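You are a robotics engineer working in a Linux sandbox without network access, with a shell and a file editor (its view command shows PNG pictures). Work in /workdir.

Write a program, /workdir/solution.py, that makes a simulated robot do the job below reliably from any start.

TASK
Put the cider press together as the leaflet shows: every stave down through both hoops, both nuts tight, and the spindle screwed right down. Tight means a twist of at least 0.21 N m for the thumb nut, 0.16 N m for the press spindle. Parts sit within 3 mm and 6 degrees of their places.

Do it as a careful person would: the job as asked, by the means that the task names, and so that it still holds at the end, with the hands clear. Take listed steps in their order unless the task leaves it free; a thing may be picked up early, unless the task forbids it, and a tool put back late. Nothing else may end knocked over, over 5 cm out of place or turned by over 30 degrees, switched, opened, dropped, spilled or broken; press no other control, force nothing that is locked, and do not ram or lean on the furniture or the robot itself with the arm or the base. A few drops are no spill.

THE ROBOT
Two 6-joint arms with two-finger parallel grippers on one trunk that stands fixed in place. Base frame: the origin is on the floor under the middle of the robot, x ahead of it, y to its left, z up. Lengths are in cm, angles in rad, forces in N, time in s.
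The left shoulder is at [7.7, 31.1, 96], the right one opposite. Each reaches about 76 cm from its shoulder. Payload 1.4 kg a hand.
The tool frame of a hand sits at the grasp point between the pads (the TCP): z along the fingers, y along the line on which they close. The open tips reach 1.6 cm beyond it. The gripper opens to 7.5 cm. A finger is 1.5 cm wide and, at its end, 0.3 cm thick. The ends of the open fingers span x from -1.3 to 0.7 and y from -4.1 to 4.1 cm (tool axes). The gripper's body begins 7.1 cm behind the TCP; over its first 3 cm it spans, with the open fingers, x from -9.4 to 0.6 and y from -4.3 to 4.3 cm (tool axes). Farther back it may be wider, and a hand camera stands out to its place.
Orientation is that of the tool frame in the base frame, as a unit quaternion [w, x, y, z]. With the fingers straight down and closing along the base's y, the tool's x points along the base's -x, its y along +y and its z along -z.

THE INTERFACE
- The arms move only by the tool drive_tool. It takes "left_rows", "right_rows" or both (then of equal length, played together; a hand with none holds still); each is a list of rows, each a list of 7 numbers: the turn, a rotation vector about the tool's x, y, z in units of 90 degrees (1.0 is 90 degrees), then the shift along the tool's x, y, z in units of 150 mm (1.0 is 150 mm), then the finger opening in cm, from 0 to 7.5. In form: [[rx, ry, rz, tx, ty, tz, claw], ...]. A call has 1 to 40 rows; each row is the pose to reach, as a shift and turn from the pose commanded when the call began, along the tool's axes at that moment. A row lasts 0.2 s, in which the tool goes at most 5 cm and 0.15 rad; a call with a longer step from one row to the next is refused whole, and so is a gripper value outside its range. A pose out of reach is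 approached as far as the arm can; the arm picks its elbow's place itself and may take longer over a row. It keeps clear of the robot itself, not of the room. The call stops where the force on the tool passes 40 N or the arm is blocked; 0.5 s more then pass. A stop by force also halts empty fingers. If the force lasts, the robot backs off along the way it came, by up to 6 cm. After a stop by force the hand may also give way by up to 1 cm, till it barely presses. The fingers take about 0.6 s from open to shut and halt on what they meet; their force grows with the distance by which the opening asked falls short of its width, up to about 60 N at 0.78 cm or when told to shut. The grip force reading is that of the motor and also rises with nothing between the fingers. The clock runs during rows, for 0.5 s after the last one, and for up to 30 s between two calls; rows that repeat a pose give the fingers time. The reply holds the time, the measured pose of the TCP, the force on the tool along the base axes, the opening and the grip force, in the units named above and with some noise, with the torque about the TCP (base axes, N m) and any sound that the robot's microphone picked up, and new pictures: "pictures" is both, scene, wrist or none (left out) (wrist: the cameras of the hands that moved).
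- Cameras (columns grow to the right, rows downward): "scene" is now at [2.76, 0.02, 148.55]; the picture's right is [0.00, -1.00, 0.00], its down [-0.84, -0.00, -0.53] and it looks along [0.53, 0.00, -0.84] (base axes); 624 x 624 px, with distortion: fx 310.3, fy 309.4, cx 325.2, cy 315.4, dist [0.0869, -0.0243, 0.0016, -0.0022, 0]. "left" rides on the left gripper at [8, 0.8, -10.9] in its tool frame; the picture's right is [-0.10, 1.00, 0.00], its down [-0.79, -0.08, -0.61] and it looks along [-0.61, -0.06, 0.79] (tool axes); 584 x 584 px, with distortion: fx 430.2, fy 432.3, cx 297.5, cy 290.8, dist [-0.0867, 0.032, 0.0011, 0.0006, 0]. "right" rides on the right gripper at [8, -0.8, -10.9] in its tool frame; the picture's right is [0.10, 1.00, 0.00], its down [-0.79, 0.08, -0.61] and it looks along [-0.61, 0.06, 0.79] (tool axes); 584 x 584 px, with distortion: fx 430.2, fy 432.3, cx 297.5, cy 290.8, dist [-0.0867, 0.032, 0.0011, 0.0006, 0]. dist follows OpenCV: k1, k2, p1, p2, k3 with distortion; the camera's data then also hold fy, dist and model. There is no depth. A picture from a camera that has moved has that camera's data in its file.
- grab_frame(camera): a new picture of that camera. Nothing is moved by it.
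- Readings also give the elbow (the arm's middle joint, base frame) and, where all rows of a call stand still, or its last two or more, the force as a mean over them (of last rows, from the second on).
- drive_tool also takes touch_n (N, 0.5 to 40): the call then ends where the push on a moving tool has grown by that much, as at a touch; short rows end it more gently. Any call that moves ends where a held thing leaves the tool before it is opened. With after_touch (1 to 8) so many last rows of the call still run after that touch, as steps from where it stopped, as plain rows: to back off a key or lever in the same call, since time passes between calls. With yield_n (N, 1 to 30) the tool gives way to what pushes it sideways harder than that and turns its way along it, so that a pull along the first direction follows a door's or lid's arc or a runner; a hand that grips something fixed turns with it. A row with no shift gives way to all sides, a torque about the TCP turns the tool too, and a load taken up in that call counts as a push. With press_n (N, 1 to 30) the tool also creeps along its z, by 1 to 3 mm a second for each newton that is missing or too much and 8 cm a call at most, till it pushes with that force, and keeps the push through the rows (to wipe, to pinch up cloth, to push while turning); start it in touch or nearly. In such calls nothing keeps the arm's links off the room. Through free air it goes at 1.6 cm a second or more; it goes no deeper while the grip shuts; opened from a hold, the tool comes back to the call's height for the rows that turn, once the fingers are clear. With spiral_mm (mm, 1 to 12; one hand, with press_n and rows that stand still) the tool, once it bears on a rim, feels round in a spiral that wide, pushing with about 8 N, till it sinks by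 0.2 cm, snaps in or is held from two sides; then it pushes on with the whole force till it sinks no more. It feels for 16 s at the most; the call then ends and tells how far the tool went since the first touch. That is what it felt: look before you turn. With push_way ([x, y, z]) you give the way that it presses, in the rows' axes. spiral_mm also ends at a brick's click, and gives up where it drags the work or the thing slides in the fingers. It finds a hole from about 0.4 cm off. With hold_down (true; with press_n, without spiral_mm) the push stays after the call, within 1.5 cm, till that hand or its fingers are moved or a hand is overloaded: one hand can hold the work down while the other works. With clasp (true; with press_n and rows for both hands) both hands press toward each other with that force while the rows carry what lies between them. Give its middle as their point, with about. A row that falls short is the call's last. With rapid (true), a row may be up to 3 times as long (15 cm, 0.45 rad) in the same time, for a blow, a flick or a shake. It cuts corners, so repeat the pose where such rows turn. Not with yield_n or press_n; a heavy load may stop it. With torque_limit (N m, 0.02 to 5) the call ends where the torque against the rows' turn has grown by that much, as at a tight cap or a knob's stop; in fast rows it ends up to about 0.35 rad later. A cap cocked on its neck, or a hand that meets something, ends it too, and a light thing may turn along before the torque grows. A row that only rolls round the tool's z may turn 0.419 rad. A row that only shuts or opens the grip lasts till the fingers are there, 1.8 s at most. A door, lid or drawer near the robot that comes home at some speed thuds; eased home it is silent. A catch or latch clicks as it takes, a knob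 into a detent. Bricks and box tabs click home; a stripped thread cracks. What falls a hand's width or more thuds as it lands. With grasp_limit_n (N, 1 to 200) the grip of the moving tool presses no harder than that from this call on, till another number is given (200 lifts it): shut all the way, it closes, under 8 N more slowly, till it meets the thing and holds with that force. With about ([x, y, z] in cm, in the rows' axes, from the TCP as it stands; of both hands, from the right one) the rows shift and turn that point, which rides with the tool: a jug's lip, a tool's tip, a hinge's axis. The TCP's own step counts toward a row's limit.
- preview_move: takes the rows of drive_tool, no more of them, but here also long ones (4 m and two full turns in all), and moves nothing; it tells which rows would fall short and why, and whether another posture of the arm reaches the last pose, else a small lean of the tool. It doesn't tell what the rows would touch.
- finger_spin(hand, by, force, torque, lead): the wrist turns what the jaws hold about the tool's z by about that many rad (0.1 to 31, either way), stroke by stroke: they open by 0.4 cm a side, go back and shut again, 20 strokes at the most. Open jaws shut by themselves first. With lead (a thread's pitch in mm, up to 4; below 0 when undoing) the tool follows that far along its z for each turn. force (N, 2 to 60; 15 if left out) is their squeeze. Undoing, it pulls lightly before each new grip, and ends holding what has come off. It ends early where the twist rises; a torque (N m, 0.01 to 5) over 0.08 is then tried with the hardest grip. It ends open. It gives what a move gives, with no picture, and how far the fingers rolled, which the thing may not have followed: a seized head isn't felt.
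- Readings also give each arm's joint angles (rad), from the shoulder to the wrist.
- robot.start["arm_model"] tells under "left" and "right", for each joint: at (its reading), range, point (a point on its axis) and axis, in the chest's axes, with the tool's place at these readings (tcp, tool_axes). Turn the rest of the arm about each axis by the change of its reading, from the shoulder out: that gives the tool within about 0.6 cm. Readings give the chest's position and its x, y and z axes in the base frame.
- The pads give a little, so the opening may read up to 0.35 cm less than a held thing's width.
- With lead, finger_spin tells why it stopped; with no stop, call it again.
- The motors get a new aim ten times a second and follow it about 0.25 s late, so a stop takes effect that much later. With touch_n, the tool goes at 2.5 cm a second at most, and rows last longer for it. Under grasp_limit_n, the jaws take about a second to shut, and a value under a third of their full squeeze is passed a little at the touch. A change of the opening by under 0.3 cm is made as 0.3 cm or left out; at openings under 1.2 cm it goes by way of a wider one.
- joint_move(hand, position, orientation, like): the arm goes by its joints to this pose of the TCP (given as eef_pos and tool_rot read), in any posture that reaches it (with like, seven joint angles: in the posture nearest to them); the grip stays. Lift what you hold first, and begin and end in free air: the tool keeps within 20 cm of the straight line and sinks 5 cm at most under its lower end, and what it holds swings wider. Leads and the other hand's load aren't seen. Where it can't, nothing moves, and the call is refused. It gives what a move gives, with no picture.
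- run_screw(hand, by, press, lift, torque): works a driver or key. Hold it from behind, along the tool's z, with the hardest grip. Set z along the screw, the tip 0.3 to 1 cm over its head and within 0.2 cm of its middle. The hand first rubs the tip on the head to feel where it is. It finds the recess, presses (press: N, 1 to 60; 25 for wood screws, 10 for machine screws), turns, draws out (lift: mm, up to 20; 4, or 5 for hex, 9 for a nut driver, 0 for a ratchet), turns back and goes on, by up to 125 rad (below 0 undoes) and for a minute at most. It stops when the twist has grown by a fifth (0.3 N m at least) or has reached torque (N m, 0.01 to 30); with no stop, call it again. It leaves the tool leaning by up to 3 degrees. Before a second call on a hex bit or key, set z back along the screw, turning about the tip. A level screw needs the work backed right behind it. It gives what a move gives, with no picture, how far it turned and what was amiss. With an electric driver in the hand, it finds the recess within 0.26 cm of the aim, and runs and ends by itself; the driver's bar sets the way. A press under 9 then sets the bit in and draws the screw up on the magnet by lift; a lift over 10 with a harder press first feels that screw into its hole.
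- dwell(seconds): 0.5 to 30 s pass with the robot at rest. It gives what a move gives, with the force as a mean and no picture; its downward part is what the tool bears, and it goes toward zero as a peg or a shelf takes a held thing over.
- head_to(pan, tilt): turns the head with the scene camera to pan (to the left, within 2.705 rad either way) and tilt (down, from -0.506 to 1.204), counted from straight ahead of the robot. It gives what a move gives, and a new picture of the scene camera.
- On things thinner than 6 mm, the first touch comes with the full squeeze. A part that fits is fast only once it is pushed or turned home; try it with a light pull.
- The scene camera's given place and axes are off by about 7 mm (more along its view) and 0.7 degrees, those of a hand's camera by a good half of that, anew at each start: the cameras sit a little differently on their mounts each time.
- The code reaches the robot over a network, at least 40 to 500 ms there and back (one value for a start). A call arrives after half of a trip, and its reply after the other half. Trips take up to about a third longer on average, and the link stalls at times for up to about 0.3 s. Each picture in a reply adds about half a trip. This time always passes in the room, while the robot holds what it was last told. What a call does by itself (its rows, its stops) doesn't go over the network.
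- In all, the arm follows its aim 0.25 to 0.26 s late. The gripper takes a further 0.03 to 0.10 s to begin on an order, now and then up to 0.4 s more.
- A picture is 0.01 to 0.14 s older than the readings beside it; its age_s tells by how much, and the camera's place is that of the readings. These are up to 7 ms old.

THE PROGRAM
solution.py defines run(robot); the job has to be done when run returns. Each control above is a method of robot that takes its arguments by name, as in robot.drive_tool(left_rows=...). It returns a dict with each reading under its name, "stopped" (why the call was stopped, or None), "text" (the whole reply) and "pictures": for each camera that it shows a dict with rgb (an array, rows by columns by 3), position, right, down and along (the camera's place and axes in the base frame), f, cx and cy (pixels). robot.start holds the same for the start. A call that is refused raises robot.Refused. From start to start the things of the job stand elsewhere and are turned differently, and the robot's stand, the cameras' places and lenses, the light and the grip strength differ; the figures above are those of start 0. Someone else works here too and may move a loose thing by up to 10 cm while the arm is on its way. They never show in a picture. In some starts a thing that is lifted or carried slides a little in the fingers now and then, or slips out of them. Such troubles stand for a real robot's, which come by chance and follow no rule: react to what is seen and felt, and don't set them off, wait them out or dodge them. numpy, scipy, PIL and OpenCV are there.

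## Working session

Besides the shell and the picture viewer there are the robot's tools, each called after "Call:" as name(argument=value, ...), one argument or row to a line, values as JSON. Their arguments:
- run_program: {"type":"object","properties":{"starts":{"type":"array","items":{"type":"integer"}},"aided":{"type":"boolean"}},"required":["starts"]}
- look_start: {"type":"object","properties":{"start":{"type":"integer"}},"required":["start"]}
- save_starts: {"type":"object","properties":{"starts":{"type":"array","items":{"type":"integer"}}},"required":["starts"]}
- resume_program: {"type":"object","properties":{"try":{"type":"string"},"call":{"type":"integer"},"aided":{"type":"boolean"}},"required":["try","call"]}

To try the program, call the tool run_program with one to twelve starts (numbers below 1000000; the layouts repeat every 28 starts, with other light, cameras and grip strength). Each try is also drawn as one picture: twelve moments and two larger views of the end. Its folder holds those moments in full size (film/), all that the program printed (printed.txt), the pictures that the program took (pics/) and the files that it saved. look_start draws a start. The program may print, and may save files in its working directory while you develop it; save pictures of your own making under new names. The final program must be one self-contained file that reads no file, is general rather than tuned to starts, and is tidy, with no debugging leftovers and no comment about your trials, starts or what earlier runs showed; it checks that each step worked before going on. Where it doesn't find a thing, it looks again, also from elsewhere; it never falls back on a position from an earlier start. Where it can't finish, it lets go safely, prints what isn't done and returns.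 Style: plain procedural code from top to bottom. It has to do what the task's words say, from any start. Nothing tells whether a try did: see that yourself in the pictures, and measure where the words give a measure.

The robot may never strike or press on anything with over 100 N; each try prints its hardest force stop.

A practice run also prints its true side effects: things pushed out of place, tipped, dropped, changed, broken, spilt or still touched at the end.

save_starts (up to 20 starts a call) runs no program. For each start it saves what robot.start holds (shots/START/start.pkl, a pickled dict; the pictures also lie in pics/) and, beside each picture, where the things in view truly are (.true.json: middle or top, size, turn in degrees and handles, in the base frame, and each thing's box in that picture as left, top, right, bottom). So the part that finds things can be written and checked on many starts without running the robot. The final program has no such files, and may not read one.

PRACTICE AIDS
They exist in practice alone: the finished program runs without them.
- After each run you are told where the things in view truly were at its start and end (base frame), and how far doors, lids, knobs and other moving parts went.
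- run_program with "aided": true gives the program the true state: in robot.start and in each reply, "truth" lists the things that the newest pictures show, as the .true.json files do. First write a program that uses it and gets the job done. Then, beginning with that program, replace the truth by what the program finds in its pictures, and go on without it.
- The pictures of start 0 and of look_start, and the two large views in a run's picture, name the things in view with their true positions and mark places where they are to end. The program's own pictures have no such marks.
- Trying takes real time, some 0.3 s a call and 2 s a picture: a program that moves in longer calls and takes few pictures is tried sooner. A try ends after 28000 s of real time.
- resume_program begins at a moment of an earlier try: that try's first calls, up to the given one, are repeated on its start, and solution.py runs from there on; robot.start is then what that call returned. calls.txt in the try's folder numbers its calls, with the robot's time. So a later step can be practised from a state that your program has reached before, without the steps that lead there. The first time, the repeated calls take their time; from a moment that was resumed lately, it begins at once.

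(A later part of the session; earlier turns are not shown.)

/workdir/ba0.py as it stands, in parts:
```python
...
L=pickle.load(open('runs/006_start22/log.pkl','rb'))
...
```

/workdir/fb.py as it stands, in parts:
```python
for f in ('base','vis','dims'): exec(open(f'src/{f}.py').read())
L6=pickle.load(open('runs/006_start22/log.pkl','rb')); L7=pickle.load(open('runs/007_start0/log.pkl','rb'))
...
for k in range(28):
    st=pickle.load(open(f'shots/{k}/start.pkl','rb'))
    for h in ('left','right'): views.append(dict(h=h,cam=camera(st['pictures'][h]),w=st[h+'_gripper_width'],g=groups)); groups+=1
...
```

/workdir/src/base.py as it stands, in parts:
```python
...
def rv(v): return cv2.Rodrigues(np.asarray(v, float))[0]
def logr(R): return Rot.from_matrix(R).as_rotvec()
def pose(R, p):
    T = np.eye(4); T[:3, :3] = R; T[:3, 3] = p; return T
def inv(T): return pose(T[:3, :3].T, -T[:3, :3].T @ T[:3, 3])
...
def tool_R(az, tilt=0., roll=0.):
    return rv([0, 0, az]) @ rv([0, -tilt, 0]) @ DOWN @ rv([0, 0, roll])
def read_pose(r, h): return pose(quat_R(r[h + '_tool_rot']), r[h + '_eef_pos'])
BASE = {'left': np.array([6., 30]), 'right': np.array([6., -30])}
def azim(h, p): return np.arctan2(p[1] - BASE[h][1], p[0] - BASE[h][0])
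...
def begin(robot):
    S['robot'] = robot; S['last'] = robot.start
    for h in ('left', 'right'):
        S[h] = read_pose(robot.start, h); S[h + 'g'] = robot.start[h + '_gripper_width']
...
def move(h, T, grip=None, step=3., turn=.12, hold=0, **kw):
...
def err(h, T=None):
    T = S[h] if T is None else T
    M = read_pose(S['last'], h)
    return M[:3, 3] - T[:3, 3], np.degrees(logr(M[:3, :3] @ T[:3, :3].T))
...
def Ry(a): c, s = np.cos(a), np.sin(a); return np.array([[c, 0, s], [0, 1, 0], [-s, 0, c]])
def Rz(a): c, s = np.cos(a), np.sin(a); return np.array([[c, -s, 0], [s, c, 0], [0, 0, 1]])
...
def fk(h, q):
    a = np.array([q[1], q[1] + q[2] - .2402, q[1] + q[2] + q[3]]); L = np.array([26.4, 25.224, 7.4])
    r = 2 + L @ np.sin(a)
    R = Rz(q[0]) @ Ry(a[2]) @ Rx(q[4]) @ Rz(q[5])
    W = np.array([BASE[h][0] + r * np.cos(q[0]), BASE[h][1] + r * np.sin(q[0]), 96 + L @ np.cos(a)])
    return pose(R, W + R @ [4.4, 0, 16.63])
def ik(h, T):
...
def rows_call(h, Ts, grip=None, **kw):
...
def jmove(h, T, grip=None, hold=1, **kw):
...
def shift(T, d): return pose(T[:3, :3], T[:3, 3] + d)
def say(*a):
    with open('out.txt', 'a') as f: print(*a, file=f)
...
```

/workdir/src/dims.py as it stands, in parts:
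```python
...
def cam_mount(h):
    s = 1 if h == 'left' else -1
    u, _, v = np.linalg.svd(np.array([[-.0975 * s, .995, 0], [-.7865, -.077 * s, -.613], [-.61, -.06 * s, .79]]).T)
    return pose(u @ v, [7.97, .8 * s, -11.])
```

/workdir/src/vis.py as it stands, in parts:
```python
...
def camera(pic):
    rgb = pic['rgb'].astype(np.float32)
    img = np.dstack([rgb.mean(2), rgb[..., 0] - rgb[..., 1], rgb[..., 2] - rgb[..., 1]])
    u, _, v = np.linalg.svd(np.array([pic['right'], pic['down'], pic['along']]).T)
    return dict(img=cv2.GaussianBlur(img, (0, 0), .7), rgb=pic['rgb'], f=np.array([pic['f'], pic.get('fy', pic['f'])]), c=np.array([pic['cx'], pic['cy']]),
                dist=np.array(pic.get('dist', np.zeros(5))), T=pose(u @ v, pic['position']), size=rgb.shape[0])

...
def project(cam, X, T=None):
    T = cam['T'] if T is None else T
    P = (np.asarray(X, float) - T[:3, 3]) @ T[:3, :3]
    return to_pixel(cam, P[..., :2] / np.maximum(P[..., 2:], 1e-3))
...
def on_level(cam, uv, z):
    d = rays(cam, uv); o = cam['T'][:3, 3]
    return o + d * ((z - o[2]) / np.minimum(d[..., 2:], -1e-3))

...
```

View /workdir/v/a.png

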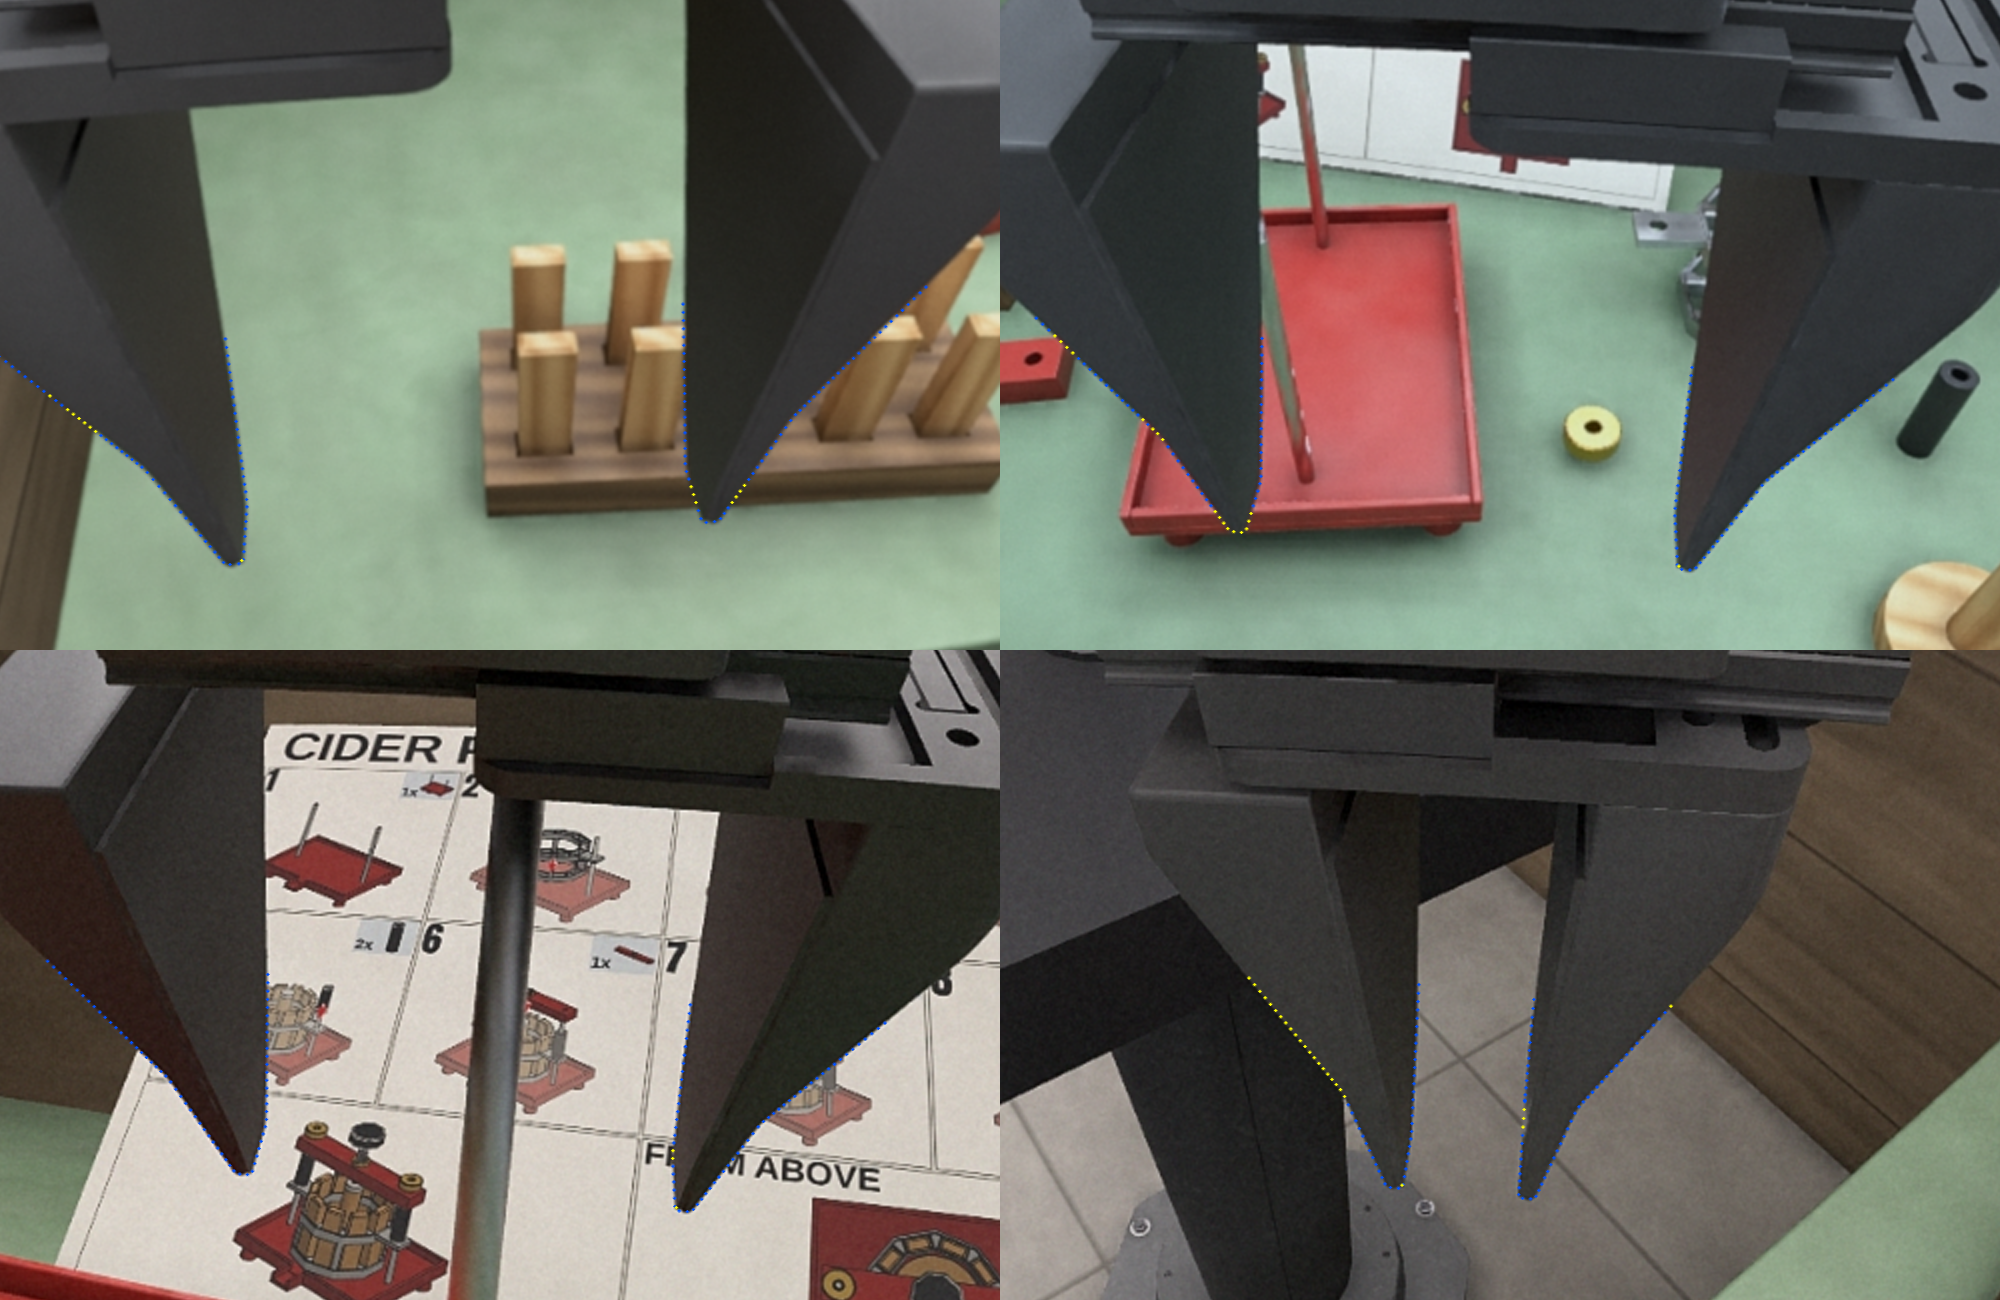

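```bash
cd /workdir; cat > ba3.py <<'E'
exec(open('ba0.py').read().split("if __name__")[0])
B,Ts,D=pickle.load(open('ba_state.pkl','rb'))
F,mounts=pickle.load(open('fb.pkl','rb'))
def chain(h,q):
    a=np.array([q[1],q[1]+q[2]-.2402,q[1]+q[2]+q[3]]); Ls=np.array([26.4,25.224,7.4]); e=np.array([np.cos(q[0]),np.sin(q[0]),0]); n=np.array([-e[1],e[0],0])
    P=[np.r_[BASE[h],96]]; P.append(P[0]+2*e)
    for l,t in zip(Ls,a): P.append(P[-1]+l*(np.sin(t)*e+[0,0,np.cos(t)]))
    T=fk(h,q); A=[np.array([0,0,1.]),n,n,n,(Rz(q[0])@Ry(a[2]))[:,0],T[:3,2]]
    return np.array(P+[P[-1]]),np.array(A),T
for h,g in (('left',56),('right',57)):
  for src in ('tool','cam'):
    rows=[];ys=[];idx=[]; prev=None
    for v,T in zip(views,Ts):
        if v['h']!=h: continue
        R=read_pose(v['r'],h) if src=='tool' else v['cam']['T']@inv(cam_mount(h))
        Tt=T@inv(mounts[g]); q=ik(h,R); P,A,_=chain(h,q); p=R[:3,3]
        J=np.vstack([np.cross(A,p-P).T,A.T])
        masses=[(1,(P[1]+P[2])/2,1.3),(2,(P[2]+P[3])/2,1.0),(3,(P[3]+P[4])/2,.5),(4,P[4]+R[:3,2]*2,.4),(5,P[4]+R[:3,2]*7,.6)]
        tau=np.array([sum(np.cross(c-P[j],[0,0,-9.81*m])@A[j]/100 for k,c,m in masses if k>=j) for j in range(6)])
        dq=np.sign(q-ik(h,LOGP)) if False else None
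        qp=ik(h,L[v['i']-1]['cmd'][h]); sg=np.tanh((q-qp)/.02)
        Rt=np.kron(np.eye(2),R[:3,:3]); W=np.zeros((6,6)); W[:3,:3]=np.eye(3); W[3:,3:]=np.eye(3); W[:3,3:]=np.cross(np.eye(3),p-[45,0,74]).T
        rows.append(dict(off=J,flex=(J*tau)[:,1:5],tool=Rt,world=W,back=J*sg,sin=J*np.sin(q),cos=J*np.cos(q))); ys.append(np.r_[Tt[:3,3]-p,logr(Tt[:3,:3]@R[:3,:3].T)]); idx.append(v['i'])
    y=np.concatenate(ys); wt=np.tile([1/.1]*3+[1/.004]*3,len(ys))
    pri=dict(off=[.05]*6,flex=[.02]*4,tool=[.5]*3+[.05]*3,world=[.2]*3+[.002]*3,back=[.01]*6,sin=[.03]*6,cos=[.03]*6)
    for keys in (['off'],['tool'],['off','tool'],['off','flex'],['off','flex','tool'],['off','flex','tool','back'],['off','flex','tool','world','back','sin','cos']):
        A=np.vstack([np.hstack([r[k] for k in keys]) for r in rows]); s=np.concatenate([pri[k] for k in keys])
        Aw=A*wt[:,None]; Hh=Aw.T@Aw+np.diag(s**-2.); x=np.linalg.solve(Hh,Aw.T@(y*wt)); res=(y-A@x).reshape(-1,6)*[10,10,10,57.3,57.3,57.3]
        print(h,src,keys,'rms',np.sqrt((res**2).mean(0)),'med',np.median(abs(res),0))
        if src=='tool' and len(keys) in (2,4):
            i=0
            for k in keys: n=len(pri[k]); print('     ',k,x[i:i+n]*(np.array([1,1,1,57.3,57.3,57.3]) if k in('tool','world') else 57.3)); i+=n
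E
OMP_NUM_THREADS=1 python ba3.py
```

```text
left tool ['off'] rms [2.24 2.29 1.16 0.34 0.2  0.12] med [1.24 1.36 0.95 0.34 0.14 0.1 ]
left tool ['tool'] rms [2.   2.59 0.9  0.6  0.28 0.13] med [0.69 1.74 0.57 0.55 0.24 0.11]
left tool ['off', 'tool'] rms [2.16 2.28 1.14 0.33 0.2  0.12] med [1.14 1.64 0.84 0.31 0.11 0.1 ]
      off [-0.24  0.62 -0.48  0.68 -0.02  2.49]
      tool [-0.11  0.18 -0.03 -0.18 -0.01  2.03]
left tool ['off', 'flex'] rms [1.88 2.36 0.59 0.33 0.24 0.12] med [1.08 1.57 0.3  0.31 0.19 0.09]
      off [-0.26  1.35 -2.18  0.86 -0.16  4.52]
      flex [-0.07  0.27 -0.06  0.1 ]
left tool ['off', 'flex', 'tool'] rms [1.79 2.34 0.56 0.31 0.22 0.12] med [0.85 1.43 0.35 0.24 0.15 0.09]
left tool ['off', 'flex', 'tool', 'back'] rms [1.78 2.17 0.54 0.27 0.23 0.15] med [1.27 1.95 0.35 0.17 0.16 0.1 ]
      off [-0.27  1.23 -2.35  0.85  0.03  2.52]
      flex [-0.07  0.35 -0.1  -0.45]
      tool [-0.14  0.21 -0.01 -0.24 -0.14  1.98]
      back [-0.07  0.02 -0.02 -0.03 -0.29 -0.01]
left tool ['off', 'flex', 'tool', 'world', 'back', 'sin', 'cos'] rms [0.51 0.61 0.33 0.18 0.16 0.12] med [0.36 0.35 0.26 0.11 0.06 0.08]
left cam ['off'] rms [2.36 2.52 1.18 0.36 0.19 0.13] med [1.39 1.47 0.73 0.34 0.1  0.12]
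left cam ['tool'] rms [2.09 2.59 0.94 0.61 0.25 0.13] med [0.79 1.58 0.4  0.51 0.16 0.1 ]
left cam ['off', 'tool'] rms [2.22 2.45 1.19 0.33 0.19 0.13] med [0.94 2.18 0.88 0.3  0.11 0.11]
left cam ['off', 'flex'] rms [1.96 2.6  0.53 0.34 0.23 0.13] med [1.02 1.94 0.33 0.33 0.15 0.11]
left cam ['off', 'flex', 'tool'] rms [1.77 2.51 0.49 0.3  0.22 0.13] med [0.73 1.78 0.3  0.24 0.12 0.11]
left cam ['off', 'flex', 'tool', 'back'] rms [1.76 2.36 0.48 0.27 0.24 0.14] med [1.01 2.19 0.36 0.16 0.13 0.07]
left cam ['off', 'flex', 'tool', 'world', 'back', 'sin', 'cos'] rms [0.55 0.66 0.31 0.17 0.15 0.13] med [0.33 0.44 0.27 0.11 0.05 0.1 ]
right tool ['off'] rms [1.9  2.2  2.83 0.39 0.52 0.58] med [1.48 2.24 1.74 0.21 0.26 0.13]
right tool ['tool'] rms [1.51 2.48 2.51 1.39 1.02 0.62] med [0.77 1.96 1.65 0.66 0.53 0.19]
right tool ['off', 'tool'] rms [1.88 2.16 2.71 0.42 0.51 0.58] med [1.58 1.99 1.89 0.16 0.27 0.13]
      off [-0.87  0.7  -0.8   1.18 -1.99 -1.86]
      tool [ 0.02 -0.15  0.06 -0.1   0.26 -1.49]
right tool ['off', 'flex'] rms [1.47 2.   2.23 0.29 0.51 0.58] med [1.53 1.97 0.79 0.21 0.15 0.13]
      off [-0.94  1.65 -3.38  1.22 -2.09 -3.42]
      flex [-0.09  0.5   0.35 -0.91]
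right tool ['off', 'flex', 'tool'] rms [1.53 1.9  2.17 0.3  0.49 0.58] med [1.64 1.74 0.82 0.17 0.18 0.13]
right tool ['off', 'flex', 'tool', 'back'] rms [1.48 1.81 2.15 0.33 0.47 0.58] med [1.58 1.6  0.77 0.21 0.18 0.23]
      off [-0.88  1.17 -3.27  1.26 -1.98 -1.84]
      flex [-0.06  0.5   0.43 -0.1 ]
      tool [-0.04 -0.13  0.13 -0.13  0.18 -1.51]
      back [-0.09 -0.02  0.04  0.04  0.09  0.16]
right tool ['off', 'flex', 'tool', 'world', 'back', 'sin', 'cos'] rms [0.65 0.98 1.87 0.22 0.33 0.54] med [0.47 0.4  0.64 0.1  0.11 0.13]
right cam ['off'] rms [2.1  2.44 2.87 0.38 0.52 0.6 ] med [1.84 2.3  1.71 0.22 0.29 0.16]
right cam ['tool'] rms [1.76 2.58 2.53 1.36 1.02 0.63] med [0.99 1.74 1.68 0.7  0.52 0.14]
right cam ['off', 'tool'] rms [2.05 2.4  2.78 0.42 0.5  0.6 ] med [1.67 2.11 2.   0.17 0.26 0.17]
right cam ['off', 'flex'] rms [1.65 2.2  2.21 0.28 0.53 0.6 ] med [1.66 2.23 0.68 0.19 0.14 0.16]
right cam ['off', 'flex', 'tool'] rms [1.7  2.13 2.16 0.3  0.5  0.6 ] med [1.86 2.2  0.78 0.16 0.2  0.16]
right cam ['off', 'flex', 'tool', 'back'] rms [1.64 2.02 2.14 0.32 0.48 0.6 ] med [1.7  1.7  0.63 0.16 0.21 0.24]
right cam ['off', 'flex', 'tool', 'world', 'back', 'sin', 'cos'] rms [0.69 0.98 1.83 0.21 0.33 0.56] med [0.46 0.42 0.7  0.12 0.11 0.13]
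```

```bash
cd /workdir; python - <<'E'
s=open('ba3.py').read()
s=s.replace("for src in ('tool','cam'):","for src in ('tool',):")
s=s.replace("sin=J*np.sin(q),","len=np.vstack([np.array([(P[k+1]-P[k])/np.linalg.norm(P[k+1]-P[k]) for k in range(4)]+[A[1]]).T,np.zeros((3,5))]),sin=J*np.sin(q),")
s=s.replace("pri=dict(","pri=dict(len=[.5]*5,").replace("world=[.2]*3+[.002]*3","world=[.4]*3+[.01]*3")
a=s.index("    for keys in"); s=s[:a]+'''    for keys in (['off','flex'],['off','flex','world'],['off','flex','len'],['off','flex','sin','cos'],['off','sin','cos'],['off','flex','world','len'],['off','flex','world','len','tool'],['off','flex','world','len','tool','back']):
        A=np.vstack([np.hstack([r[k] for k in keys]) for r in rows]); s=np.concatenate([pri[k] for k in keys]); rw=np.ones(len(y))
        for it in range(6):
            Aw=A*(wt*rw)[:,None]; Hh=Aw.T@Aw+np.diag(s**-2.); x=np.linalg.solve(Hh,Aw.T@(y*wt*rw)); rw=np.repeat(1/np.sqrt(1+(((y-A@x)*wt).reshape(-1,6)**2).sum(1)/12),6)
        res=(y-A@x).reshape(-1,6)*[10,10,10,57.3,57.3,57.3]
        print(h,keys,'med',np.median(abs(res),0))
        if len(keys) in (3,6) and 'sin' not in keys:
            i=0
            for k in keys: n=len(pri[k]); print('     ',k,x[i:i+n]*(np.array([1,1,1,57.3,57.3,57.3]) if k in('tool','world') else 1 if k=='len' else 57.3),end=''); i+=n
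            print()
    print(np.c_[idx,res].round(1))
'''
open('ba4.py','w').write(s)
E
OMP_NUM_THREADS=1 python ba4.py
```

```text
left ['off', 'flex'] med [0.94 1.5  0.31 0.3  0.18 0.09]
left ['off', 'flex', 'world'] med [0.19 0.29 0.16 0.07 0.07 0.09]
      off [ 0.27 -0.06  0.01  1.3   0.05  4.89]      flex [ 0.04 -0.03  0.54  0.93]      world [ 0.68 -0.43  0.06  0.04 -0.69 -0.12]
left ['off', 'flex', 'len'] med [1.   1.47 0.38 0.31 0.19 0.09]
      off [-0.29  0.43 -1.23  0.65 -0.19  4.51]      flex [-0.03  0.25 -0.02 -0.03]      len [0.13 0.11 0.14 0.07 0.03]
left ['off', 'flex', 'sin', 'cos'] med [1.1  0.93 0.45 0.3  0.21 0.24]
left ['off', 'sin', 'cos'] med [1.11 0.86 0.38 0.29 0.21 0.25]
left ['off', 'flex', 'world', 'len'] med [0.26 0.29 0.14 0.03 0.07 0.08]
left ['off', 'flex', 'world', 'len', 'tool'] med [0.23 0.31 0.14 0.03 0.07 0.09]
left ['off', 'flex', 'world', 'len', 'tool', 'back'] med [0.27 0.32 0.21 0.03 0.07 0.05]
      off [ 0.09  0.64 -0.47  1.3   0.13  2.62]      flex [ 0.   -0.01  0.26  0.78]      world [ 0.67 -0.44 -0.11  0.07 -0.68 -0.1 ]      len [-0.15  0.14 -0.04 -0.02  0.13]      tool [ 0.01  0.2  -0.07 -0.07 -0.05  2.1 ]      back [-0.04 -0.03 -0.01 -0.   -0.05 -0.05]
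[[25.  -0.1 -0.5 -0.1  0.   0.1 -0.3]
 [26.  -0.2  0.4  0.4 -0.1  0.  -0. ]
 [27.   0.4  0.3 -0.3  0.  -0.1  0. ]
 [28.  -0.2 -0.  -0.   0.  -0.1 -0.1]
 [29.   0.5 -0.2  0.8  0.  -0.  -0.1]
 [30.  -0.4 -0.3  0.5  0.1  0.  -0. ]
 [31.   0.1  0.6 -0.1  0.2  0.2  0. ]
 [32.   0.9  0.2 -0.6 -0.  -0.1  0. ]
 [34.   0.   0.5 -0.3  0.  -0.   0.1]
 [35.   0.4 -0.1 -0.1 -0.   0.   0.2]
 [36.  -0.5  0.2  0.1  0.  -0.2 -0. ]
 [37.  -0.2 -0.9  0.1 -0.   0.1  0. ]
 [38.  -0.1 -0.1 -0.1 -0.  -0.1  0. ]
 [40.  -0.3  0.2 -0.4 -0.   0.1 -0.1]
 [41.  -0.3 -0.7 -0.2 -0.  -0.  -0.1]
 [42.   0.1 -0.5  0.3  0.1  0.2  0.1]
 [43.   0.9  1.4  0.1 -0.3 -0.4  0.1]]
right ['off', 'flex'] med [1.58 2.01 0.53 0.2  0.2  0.13]
right ['off', 'flex', 'world'] med [0.23 0.5  0.29 0.07 0.09 0.09]
      off [-1.21  0.13 -0.21  1.38 -2.3  -3.35]      flex [0.03 0.1  0.62 0.83]      world [ 0.71  0.21  0.24 -0.11 -0.75  0.42]
right ['off', 'flex', 'len'] med [0.54 1.51 0.4  0.11 0.09 0.14]
      off [-0.66 -0.58 -1.32  1.25 -2.12 -3.26]      flex [ 0.01  0.38  0.48 -0.39]      len [ 0.51  0.03  0.11  0.17 -0.16]
right ['off', 'flex', 'sin', 'cos'] med [0.86 0.78 0.6  0.16 0.23 0.19]
right ['off', 'sin', 'cos'] med [1.28 0.81 0.51 0.21 0.33 0.15]
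right ['off', 'flex', 'world', 'len'] med [0.21 0.5  0.18 0.07 0.08 0.1 ]
right ['off', 'flex', 'world', 'len', 'tool'] med [0.18 0.38 0.18 0.07 0.07 0.1 ]
right ['off', 'flex', 'world', 'len', 'tool', 'back'] med [0.15 0.39 0.21 0.06 0.08 0.08]
      off [-1.04 -0.25 -0.28  1.45 -2.36 -1.75]      flex [0.05 0.13 0.52 0.73]      world [ 0.7   0.23  0.26 -0.15 -0.76  0.4 ]      len [-0.07 -0.04  0.16  0.22 -0.18]      tool [-0.01 -0.11 -0.2   0.04 -0.01 -1.48]      back [-0.05 -0.01 -0.02 -0.07 -0.01 -0.07]
[[ 3.  -0.  -0.  -0.1  0.   0.   0.2]
 [ 4.   0.3  0.8  0.5  0.1  0.1  0.1]
 [ 5.  -0.1  0.6  0.1  0.1  0.1  0. ]
 [ 6.  -0.3 -0.5  0.1  0.   0.1 -0.1]
 [ 7.   0.1  0.2 -0.2  0.2 -0.1  0.1]
 [ 8.  -0.1  0.4  0.   0.   0.1 -0.1]
 [ 9.   0.1 -0.7  0.4  0.  -0.1 -0. ]
 [10.  -0.3  0.2  0.3  0.1 -0.  -0. ]
 [12.  -0.2  0.2  0.4 -0.1  0.1  0.1]
 [13.   0.6 -0.4  0.1  0.  -0.  -0. ]
 [14.  -0.4 -0.2  0.7 -0.1  0.2  0. ]
 [15.   0.1 -0.9 -0.4  0.  -0.1 -0.2]
 [16.   0.1  0.2 -0.2 -0.1 -0.  -0.1]
 [17.  -0.4  0.3 -0.1 -0.1  0.1 -0. ]
 [18.   0.1  0.4 -0.5  0.1 -0.3  0.1]
 [19.   2.3 -4.  -8.5 -0.2 -1.7 -2.6]
 [21.   0.   0.6 -0.5 -0.  -0.1  0.2]
 [22.  -0.1 -0.3  0.  -0.1  0.1  0. ]
 [23.   1.1 -0.5 -0.  -0.1 -0.1 -0.2]]
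```

```bash
cd /workdir
cat > src/e5.py <<'E'
def run(robot):
    begin(robot); h='right'
    p=np.array([50,-8,99.]); T=pose(tool_R(azim(h,p),.55),p)
    t0=time.time(); jmove(h,T,hold=2); say('first',err(h),time.time()-t0)
    for ax in range(3):
        out=[]
        for d in [.05,.1,.15,.2,.25,.3,.4,.5,.4,.3,.25,.2,.15,.1,.05,0,-.1,-.2,0]:
            r=move(h,shift(T,np.eye(3)[ax]*d)); out.append((read_pose(r,h)[:3,3]-T[:3,3])*10)
        say('axis',ax); say(np.array(out).T.round(1))
    say('time',time.time()-t0,r['time_s'])
    for k in range(3):
        r=robot.dwell(seconds=1); say('dwell',(read_pose(r,h)[:3,3]-T[:3,3])*10)
    rng=np.random.default_rng(0)
    for k in range(6):
        p=np.array([50,-8,99.])+rng.uniform(-4,2,3); G=pose(tool_R(azim(h,p)+rng.uniform(-.6,.6),.65),p); C=G.copy(); jmove(h,C); es=[]
        for it in range(6):
            e,a=err(h,G); es.append(np.r_[e*10,np.linalg.norm(a)])
            C=pose(rv(-np.radians(a))@C[:3,:3],C[:3,3]-e); move(h,C)
        say('servo',' | '.join(str(x.round(1)) for x in es))
        es=[]
        for it in range(1,6):
            r=move(h,shift(C,[0,0,-.4*it]),step=.2); es.append(np.r_[err(h,shift(G,[0,0,-.4*it]))[0]*10,r[h+'_wrist_force'][2]])
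        say(' down',' | '.join(str(x.round(1)) for x in es))
    for n in (1,2,3,5):
        jmove(h,T); r=move(h,shift(T,[0,0,-4]),step=.3,touch_n=n); say('touch',n,r['stopped'],read_pose(r,h)[2,3]-T[2,3],r[h+'_wrist_force'])
    p=np.array([48,-8,97.]); a=azim(h,p)
    for lim in (.05,.1,.2,.3):
        jmove(h,pose(tool_R(a+.8,.55),p)); r=rows_call(h,[pose(tool_R(a+.8-.08*k,.55),p) for k in range(1,21)],torque_limit=lim); say('torque',lim,r['stopped'],logr(read_pose(r,h)[:3,:3]@tool_R(a+.8,.55).T),r[h+'_ft_torque'])
    jmove(h,pose(tool_R(a+.8,.55),p))
    for k in range(1,9):
        r=move(h,pose(tool_R(a+.8-.2*k,.55),p),hold=2); say('turn',err(h),r[h+'_ft_torque'],r[h+'_wrist_force'])
    say(r['text'])
E
cat src/base.py src/e5.py > solution.py
```

```text
(no output)
```

Call:
run_program(
  starts=[0,3],
  aided=true,
)

```text
start 0: the program ran to its end; ended at 196 s after 158 calls; force stops 0; side effects: none; picture: runs/008_start0/film.png
truly, at the start (base frame, cm): press pan middle [66.3, -6.1, 83.0], turned -86.0 degrees; hoop frame middle [70.4, -37.1, 77.1], turned 87.0 degrees; stave middle [47.2, 31.9, 79.1], turned -83.0 degrees; stave middle [47.7, 27.3, 79.1], turned -83.0 degrees; stave middle [48.3, 22.7, 79.1], turned -83.0 degrees; stave middle [48.8, 18.2, 79.1], turned -83.0 degrees; stave middle [49.3, 13.6, 79.1], turned -83.0 degrees; stave middle [52.3, 32.5, 79.1], turned -83.0 degrees; stave middle [52.9, 27.9, 79.1], turned -83.0 degrees; stave middle [53.4, 23.4, 79.1], turned -83.0 degrees; stave middle [54.0, 18.8, 79.1], turned -83.0 degrees; stave middle [54.5, 14.2, 79.1], turned -83.0 degrees; wooden plunger middle [44.4, -12.8, 79.2], turned -105.0 degrees; crossbeam middle [72.3, 31.3, 75.1], turned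 -80.0 degrees; spacer sleeve middle [62.3, -24.0, 76.8], turned -54.0 degrees; spacer sleeve middle [49.2, -51.3, 76.8], turned 119.0 degrees
truly, at the end (base frame, cm): press pan middle [66.3, -6.1, 83.0], turned -86.0 degrees; hoop frame middle [70.4, -37.1, 77.1], turned 87.0 degrees; stave middle [47.2, 31.9, 79.1], turned -83.0 degrees; stave middle [47.7, 27.3, 79.1], turned -83.0 degrees; stave middle [48.3, 22.7, 79.1], turned -83.0 degrees; stave middle [48.8, 18.2, 79.1], turned -83.0 degrees; stave middle [49.3, 13.6, 79.1], turned -83.0 degrees; stave middle [52.3, 32.5, 79.1], turned -83.0 degrees; stave middle [52.9, 27.9, 79.1], turned -83.0 degrees; stave middle [53.4, 23.4, 79.1], turned -83.0 degrees; stave middle [54.0, 18.8, 79.1], turned -83.0 degrees; stave middle [54.5, 14.2, 79.1], turned -83.0 degrees; wooden plunger middle [44.4, -12.8, 79.2], turned -105.0 degrees; crossbeam middle [72.3, 31.3, 75.1], turned -80.0 degrees; spacer sleeve middle [62.3, -24.0, 76.8], turned -54.0 degrees; thumb nut middle [54.3, -23.0, 74.8], turned 173.0 degrees

start 3: the program ran to its end; ended at 177 s after 158 calls; force stops 0; side effects: none; picture: runs/008_start3/film.png
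truly, at the start (base frame, cm): press pan middle [55.1, 0.4, 83.0], turned -173.0 degrees; hoop frame middle [63.2, -27.6, 77.1], turned 93.0 degrees; stave middle [39.7, 44.1, 79.1], turned -95.0 degrees; stave middle [39.3, 39.5, 79.1], turned -95.0 degrees; stave middle [38.9, 34.9, 79.1], turned -95.0 degrees; stave middle [38.5, 30.4, 79.1], turned -95.0 degrees; stave middle [38.0, 25.8, 79.1], turned -95.0 degrees; stave middle [44.9, 43.6, 79.1], turned -95.0 degrees; stave middle [44.5, 39.0, 79.1], turned -95.0 degrees; stave middle [44.1, 34.5, 79.1], turned -95.0 degrees; stave middle [43.6, 29.9, 79.1], turned -95.0 degrees; stave middle [43.2, 25.3, 79.1], turned -95.0 degrees; wooden plunger middle [41.0, -32.1, 79.2], turned 77.0 degrees; crossbeam middle [53.0, 23.1, 75.1], turned -79.0 degrees; spacer sleeve middle [53.2, -33.4, 76.8], turned -95.0 degrees; spacer sleeve middle [33.6, -22.9, 76.8], turned 154.0 degrees
truly, at the end (base frame, cm): press pan middle [55.1, 0.4, 83.0], turned -173.0 degrees; hoop frame middle [63.2, -27.6, 77.1], turned 93.0 degrees; stave middle [39.7, 44.1, 79.1], turned -95.0 degrees; stave middle [39.3, 39.5, 79.1], turned -95.0 degrees; stave middle [38.9, 34.9, 79.1], turned -95.0 degrees; stave middle [38.5, 30.4, 79.1], turned -95.0 degrees; stave middle [38.0, 25.8, 79.1], turned -95.0 degrees; stave middle [44.9, 43.6, 79.1], turned -95.0 degrees; stave middle [44.5, 39.0, 79.1], turned -95.0 degrees; stave middle [44.1, 34.5, 79.1], turned -95.0 degrees; stave middle [43.6, 29.9, 79.1], turned -95.0 degrees; stave middle [43.2, 25.3, 79.1], turned -95.0 degrees; wooden plunger middle [41.0, -32.1, 79.2], turned 77.0 degrees; crossbeam middle [53.0, 23.1, 75.1], turned -79.0 degrees; spacer sleeve middle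 [53.2, -33.4, 76.8], turned -95.0 degrees; spacer sleeve middle [33.6, -22.9, 76.8], turned 154.0 degrees
```

```bash
cd /workdir; cat runs/008_start0/out.txt; grep -v '^axis\|^\[\[\|^ \[' runs/008_start3/out.txt | head -36
```

```text
first (array([ 0.05,  0.22, -0.02]), array([-0.13,  0.24,  0.09])) 2.359447717666626
axis 0
[[ 0.5  0.5  1.8  2.9  2.9  3.5  3.5  4.1  3.7  2.   2.   2.   1.2  0.7  0.7 -0.5 -1.4 -2.6 -1.1]
 [ 2.1  2.2  0.9  1.2  1.2  0.7  0.7  0.8  0.1  0.1  0.1  0.1  0.6  0.3  0.3 -0.2  0.8  0.5 -0.3]
 [-0.2 -0.2 -0.3  1.1  1.2  0.8  0.8 -0.1 -0.4 -1.3 -1.3 -1.3 -1.  -1.2 -1.2 -2.  -0.7 -1.7 -0.2]]
axis 1
[[-0.3 -0.1 -0.2  0.9  0.5  0.2  0.2  0.1 -0.2 -0.5  0.   0.   0.  -0.2  0.2  0.9  0.8 -0.4  0.1]
 [-0.2  0.4  0.5  0.9  1.7  3.2  4.4  4.6  3.9  2.5  1.9  1.8  1.8  0.4  0.4 -0.5 -0.5 -2.1 -1.1]
 [ 0.4  1.   0.8  1.4  0.8  0.8  1.2  1.1 -0.7 -1.  -1.3 -1.1 -1.1 -1.5 -0.8 -0.9 -0.7 -1.6 -0.5]]
axis 2
[[ 0.1  0.1  0.4  0.9  0.6  1.   1.2  0.5  0.3 -0.1 -0.3 -0.3 -0.7 -0.8 -0.4 -0.4 -0.2 -0.7  0.6]
 [-1.1 -1.1 -1.1 -0.3 -0.2  0.1  0.2  0.8  0.2 -0.5 -0.5 -0.5 -0.5 -0.5 -0.9 -0.9 -0.5  0.1 -0.1]
 [-0.5 -0.5  0.3  1.9  2.   3.4  5.   5.   2.7  1.5  0.8  0.7 -0.7 -0.8 -1.5 -1.5 -1.6 -3.4 -1.5]]
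time 35.33977460861206 54.3
dwell [ 0.6  0.  -1.5]
dwell [ 0.6  0.  -1.4]
dwell [ 0.6  0.  -1.4]
servo [ 1.   1.3 -1.9  0.3] | [ 0.4  1.1 -0.2  0.2] | [0.1 0.  0.2 0.2] | [-2.  -1.7 -0.7  0.3] | [ 0.6 -0.9  1.1  0.3] | [0.7 0.3 0.6 0.3]
 down [-1.7  0.1 -0.4  0.6] | [-1.5 -1.4 -0.4  0.5] | [-1.3  0.1  1.3  1.1] | [-0.3 -0.2  1.6  1.4] | [-1.3  0.4  1.6  0.1]
servo [ 0.3 -0.4  0.6  0.5] | [-0.1 -0.7 -1.7  0.3] | [0.3 0.7 1.  0.3] | [-0.6  0.1 -1.3  0.3] | [0.2 0.5 1.1 0.2] | [0.1 0.4 0.9 0.2]
 down [-0.8 -0.5 -1.3  0.5] | [-1.4 -1.1 -1.2  1.2] | [-1.6 -1.6 -1.7 -1.9] | [-1.4 -0.9 -0.6  1.8] | [-0.6 -0.4 -1.1  1.3]
servo [ 0.2  0.6 -1.2  0.3] | [-0.  -0.  -0.1  0.2] | [-0.2 -0.8 -1.3  0.3] | [-0.6 -0.1 -0.5  0.2] | [0.5 1.2 2.4 0.2] | [-0.2 -1.1 -1.7  0.2]
 down [-0.  -0.   1.   0.8] | [0.7 0.5 1.2 0.7] | [ 0.6 -0.3  0.5  1.7] | [ 0.6  0.3  1.4 -0.2] | [ 1.4 -0.4  2.7  1.5]
servo [ 1.2 -0.7 -0.3  0.3] | [-1.1 -0.4 -0.8  0.4] | [-0.5  0.7  0.1  0.4] | [0.4 0.7 0.4 0.5] | [0.8 0.6 0.2 0.2] | [-0.5 -0.  -1.7  0.3]
 down [-0.2  0.5  1.6  0.2] | [-1.5  0.7  0.6  0. ] | [-0.6 -0.1  1.4 -0.3] | [-0.7  0.3  1.8 -0.5] | [-1.  -0.   1.2  1. ]
servo [-0.1 -0.9 -0.7  0.3] | [-0.3  0.4 -0.1  0.2] | [1.1 0.9 0.5 0.4] | [-0.5  0.2 -0.7  0.3] | [-0.6  0.4  0.1  0.3] | [0.6 0.3 0.9 0.2]
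 down [-0.7 -0.9 -1.3  0.3] | [-1.4 -1.2 -0.5  0.1] | [-0.8 -1.8 -0.8  1. ] | [ 0.  -1.4  0.   1.2] | [-1.1 -1.8 -0.9  0.2]
servo [ 0.9 -0.9  0.1  0.4] | [-0.5  0.2  0.6  0.4] | [-0.5  0.7 -0.6  0.4] | [-0.9 -0.3 -0.5  0.2] | [0.7 0.8 0.6 0.2] | [-0.1 -0.1 -0.9  0.1]
 down [ 1.3 -0.2  0.8  1.3] | [ 0.7 -0.6  0.1 -1.8] | [ 0.  -0.2  0.5  1.3] | [ 0.4 -1.4 -0.   1.2] | [ 0.  -0.7  1.5  0.9]
touch 1 stopped in row 2 (right hand): the force on the tool changed by as much as was asked; the commanded pose now lies on the row's line, as far along as the tool got -0.14000000000000057 [-2.0, -1.8, -2.5]
touch 2 stopped in row 2 (right hand): the force on the tool changed by as much as was asked; the commanded pose now lies on the row's line, as far along as the tool got 0.09000000000000341 [-0.2, -0.9, -0.9]
touch 3 stopped in row 2 (right hand): the force on the tool changed by as much as was asked; the commanded pose now lies on the row's line, as far along as the tool got -0.2600000000000051 [0.3, 0.0, -0.5]
touch 5 None -3.6599999999999966 [-0.1, -0.3, 0.8]
torque 0.05 None [ 0.01 -0.01 -1.59] [-0.03, 0.02, 0.05]
torque 0.1 None [ 0.01 -0.01 -1.59] [0.02, -0.01, 0.04]
torque 0.2 None [ 0.01 -0.   -1.6 ] [-0.01, -0.02, -0.02]
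torque 0.3 None [ 0.01 -0.01 -1.59] [0.07, 0.0, 0.05]
turn (array([0.03, 0.18, 0.18]), array([ 0.23, -0.22,  0.21])) [0.01, -0.01, 0.03] [0.4, -0.6, -1.2]
turn (array([-0.03,  0.18,  0.11]), array([ 0.18, -0.1 ,  0.02])) [0.0, -0.03, 0.04] [2.1, 0.4, 0.9]
turn (array([0.01, 0.18, 0.1 ]), array([ 0.14, -0.11,  0.15])) [0.01, -0.01, 0.04] [2.3, 1.0, 0.0]
turn (array([0.03, 0.1 , 0.11]), array([ 0.05, -0.27,  0.11])) [0.0, 0.01, 0.04] [0.8, 0.6, 1.1]
turn (array([0.04, 0.18, 0.28]), array([ 0.28, -0.59,  0.47])) [0.01, -0.01, 0.0] [-2.1, -1.5, -0.5]
turn (array([0.19, 0.24, 0.3 ]), array([ 0.51, -0.55,  0.29])) [-0.01, -0.03, -0.01] [-1.4, -1.4, -1.6]
turn (array([0.12, 0.21, 0.24]), array([ 0.21, -0.61,  0.36])) [0.04, -0.01, 0.0] [-0.8, -1.6, -0.6]
turn (array([0.06, 0.15, 0.17]), array([ 0.41, -0.17,  0.13])) [0.0, -0.02, 0.01] [-1.5, -1.6, -0.9]
time_s: 196.2
left_eef_pos: [25.87, 46.33, 97.96]
left_tool_rot: [-0.002, -0.001, 1.0, 0.002]
left_wrist_force: [-0.7, 0.5, 0.0]
left_mean force: [-0.27, -0.13, -0.2]
left_ft_torque: [0.03, -0.01, -0.05]
left_gripper_width: 7.5
left_grip_force: 0.1
left_joint angles: [-0.588, 0.079, 0.0, 1.747, 1.318, 1.576, -0.586]
left_elbow: [9.39, 32.29, 122.31]
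right_eef_pos: [48.06, -7.85, 97.17]
right_tool_rot: [0.269, 0.152, 0.95, -0.039]
right_wrist_force: [-1.5, -1.6, -0.9]
right_mean force: [-2.83, -2.33, -1.42]
right_ft_torque: [0.0, -0.02, 0.01]
right_gripper_width: 7.5
right_grip_force: 0.1
right_joint angles: [0.564, 0.572, 0.0, 1.147, 1.045, 1.981, 0.801]
right_elbow: [19.81, -21.31, 118.22]
right joints allow a turn about the tool's z of: [1.222, -2.967]
chest position: [0.0, -0.0, 96.0]
chest axes: [[1.0, 0.0, 0.0], [0.0, 1.0, 0.0], [0.0, 0.0, 1.0]]
head pan, tilt: [0.003, 1.007]
first (array([ 0.  , -0.06,  0.07]), array([-0.1 ,  0.25, -0.02])) 1.1548607349395752
time 29.314561367034912 46.4
dwell [0.6 0.2 0.6]
dwell [0.6 0.2 0.6]
dwell [0.6 0.2 0.6]
servo [-1.5  0.2 -1.   0.4] | [ 0.3 -0.6  0.   0.3] | [ 0.8 -0.8  0.9  0.2] | [-0.   0.8  0.3  0.2] | [-0.   0.1  0.1  0.1] | [0.2 0.5 0.4 0.1]
 down [-0.1 -0.2 -0.5  1.5] | [-0.6 -0.3 -1.4  1.5] | [-0.2 -0.2 -1.3  1. ] | [-0.5 -0.6 -0.9  0.6] | [-0.8 -0.3  0.3  1.2]
servo [-0.5  0.   0.1  0.6] | [-0.1 -0.4  0.7  0.3] | [ 0.7 -0.2 -0.1  0.5] | [-0.6 -0.4 -2.   0.3] | [0.4 1.  1.5 0.3] | [ 0.8 -0.2  0.9  0.3]
 down [-0.4 -0.7 -1.   0.7] | [-0.5 -1.  -1.1  1.5] | [-0.8 -1.  -1.6  0.7] | [-0.3 -1.3 -1.2  0.1] | [-0.9 -0.8 -2.   0.5]
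servo [ 0.7  0.5 -0.3  0.6] | [-0.4 -0.2  0.9  0.5] | [-0.6 -1.  -2.   0.4] | [0.5 1.5 1.8 0.3] | [-0.4 -0.9 -2.9  0.2] | [0.2 0.6 1.2 0.3]
 down [ 0.2 -0.8 -0.1 -0.6] | [-0.5 -1.5 -0.9  1.6] | [ 0.5 -1.3  0.2  1.3] | [-0.  -0.7  0.5  1.9] | [-0.6 -0.2  0.   1. ]
servo [-1.1 -0.3 -0.7  0.2] | [1.3 0.3 1.8 0.2] | [-0.  -0.3 -0.4  0.1] | [0.6 0.4 0.1 0.1] | [-0.6  0.1 -2.   0.5] | [-0.2  0.8  2.4  0.2]
 down [ 0.7 -0.7 -1.4  0.5] | [-0.2 -0.9 -2.1  0.3] | [-0.1 -1.  -1.8 -0.2] | [ 0.7 -0.8 -0.7  0.6] | [ 0.3 -1.3 -1.   0.8]
servo [ 0.3 -1.8  0.3  0.4] | [0.9 0.5 0.1 0.2] | [-0.3  0.6 -1.3  0.2] | [-0.1  0.3 -1.2  0.2] | [-0.2  0.7  0.5  0.4] | [-0.2 -0.8  0.   0.4]
 down [-0.5 -0.2  1.7  0.2] | [-1.   0.3  1.5  0. ] | [-0.9  0.8  1.   0.9] | [-0.9 -0.2  0.4  0.2] | [-0.5  0.3  2.2  0.5]
servo [ 0.4 -0.3 -1.   0.4] | [-0.2  0.   0.1  0.2] | [0.3 0.  0.6 0.2] | [-0.2 -0.1  0.7  0.5] | [-0.8  0.2 -0.8  0.4] | [-0.1  0.   0.2  0.3]
 down [ 1.3 -0.8  1.   0.8] | [ 0.6 -0.6  0.4  0. ] | [ 1.1 -1.   1.2 -0.2] | [0.9 0.1 0.6 0. ] | [ 0.6 -0.3  0.6  0.3]
touch 1 stopped in row 2 (right hand): the force on the tool changed by as much as was asked; the commanded pose now lies on the row's line, as far along as the tool got 0.030000000000001137 [-0.9, -0.4, -0.3]
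touch 2 stopped in row 2 (right hand): the force on the tool changed by as much as was asked; the commanded pose now lies on the row's line, as far along as the tool got -0.20000000000000284 [0.2, 0.1, -0.2]
touch 3 stopped in row 2 (right hand): the force on the tool changed by as much as was asked; the commanded pose now lies on the row's line, as far along as the tool got 0.20999999999999375 [-0.8, -1.5, -0.1]
touch 5 stopped in row 3 (right hand): the force on the tool changed by as much as was asked; the commanded pose now lies on the row's line, as far along as the tool got -0.45000000000000284 [0.0, -0.4, -0.2]
torque 0.05 None [ 0.   0.  -1.6] [-0.05, 0.05, 0.0]
torque 0.1 None [ 0.01  0.   -1.59] [0.03, 0.03, 0.04]
torque 0.2 None [ 0.01  0.   -1.59] [0.02, 0.02, 0.05]
torque 0.3 None [ 0.01 -0.   -1.59] [0.01, -0.01, 0.02]
turn (array([ 0.02, -0.06, -0.02]), array([0.02, 0.07, 0.29])) [-0.04, 0.02, 0.03] [2.0, 0.6, 1.5]
turn (array([-0.02, -0.07, -0.03]), array([0.09, 0.19, 0.33])) [-0.01, 0.0, 0.05] [2.8, 1.4, 0.6]
turn (array([-0.03, -0.1 , -0.07]), array([-0.09,  0.27,  0.5 ])) [-0.02, 0.07, 0.0] [5.1, 1.8, 1.1]
turn (array([ 0.01, -0.03, -0.03]), array([ 0.1 , -0.14,  0.26])) [0.01, 0.01, 0.05] [-0.5, -0.3, 0.6]
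turn (array([ 0.01, -0.04,  0.09]), array([ 0.26, -0.23,  0.36])) [-0.02, -0.01, 0.03] [-2.3, -1.5, -1.0]
turn (array([ 0.01, -0.04,  0.06]), array([ 0.38, -0.08,  0.26])) [0.0, 0.02, 0.04] [1.5, -0.1, 1.2]
turn (array([0.01, 0.  , 0.1 ]), array([ 0.23, -0.25,  0.37])) [0.03, -0.02, 0.0] [-2.1, -2.2, -1.3]
turn (array([0.02, 0.  , 0.2 ]), array([ 0.52, -0.19,  0.17])) [0.02, 0.03, 0.03] [-2.0, -2.1, -1.2]
time_s: 177.2
left_eef_pos: [24.65, 47.86, 97.96]
left_tool_rot: [0.0, -0.001, 1.0, 0.004]
```

```bash
cd /workdir
cat > t1.py <<'E'
for f in ('base','vis','dims'): exec(open(f'src/{f}.py').read())
st=pickle.load(open('shots/0/start.pkl','rb')); c=camera(st['pictures']['scene'])
for z in (86,88,89,90): print(z,on_level(c,[[148,497],[508,497],[100,431],[556,428],[326,562],[28,606]],z)[:,:2].ravel())
tiles=[]
for k in range(28):
    st=pickle.load(open(f'shots/{k}/start.pkl','rb')); c=camera(st['pictures']['scene'])
    xs=np.arange(115,10,-.4); ys=np.arange(100,-100,-.4); X=np.stack(np.broadcast_arrays(xs[:,None],ys[None],74.),-1)
    uv=project(c,X).astype(np.float32); im=cv2.remap(c['rgb'][...,::-1].copy(),uv,None,cv2.INTER_LINEAR)
    for x in (30,50,70): cv2.line(im,(0,int((115-x)/.4)),(12,int((115-x)/.4)),(0,255,255),1)
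    for y in (30,-30):
        cv2.circle(im,(int((100-y)/.4),int((115-6)/.4)),int(50/.4),(255,255,0),1)
    cv2.putText(im,str(k),(5,20),0,.7,(0,255,255),2); tiles.append(im)
cv2.imwrite('v/a.png',np.vstack([np.hstack(tiles[k:k+4]) for k in range(0,28,4)]))
E
OMP_NUM_THREADS=1 python t1.py
```

```text
86 [  6.07  29.75   6.17 -30.85  16.78  41.84  17.5  -43.27  -2.69  -0.18  -6.77  42.16]
88 [  5.97  28.8    6.07 -29.86  16.33  40.5   17.03 -41.89  -2.52  -0.17  -6.46  40.81]
89 [  5.91  28.33   6.01 -29.37  16.11  39.83  16.79 -41.19  -2.43  -0.17  -6.31  40.14]
90 [  5.86  27.85   5.96 -28.88  15.88  39.17  16.56 -40.5   -2.35  -0.17  -6.16  39.46]
```

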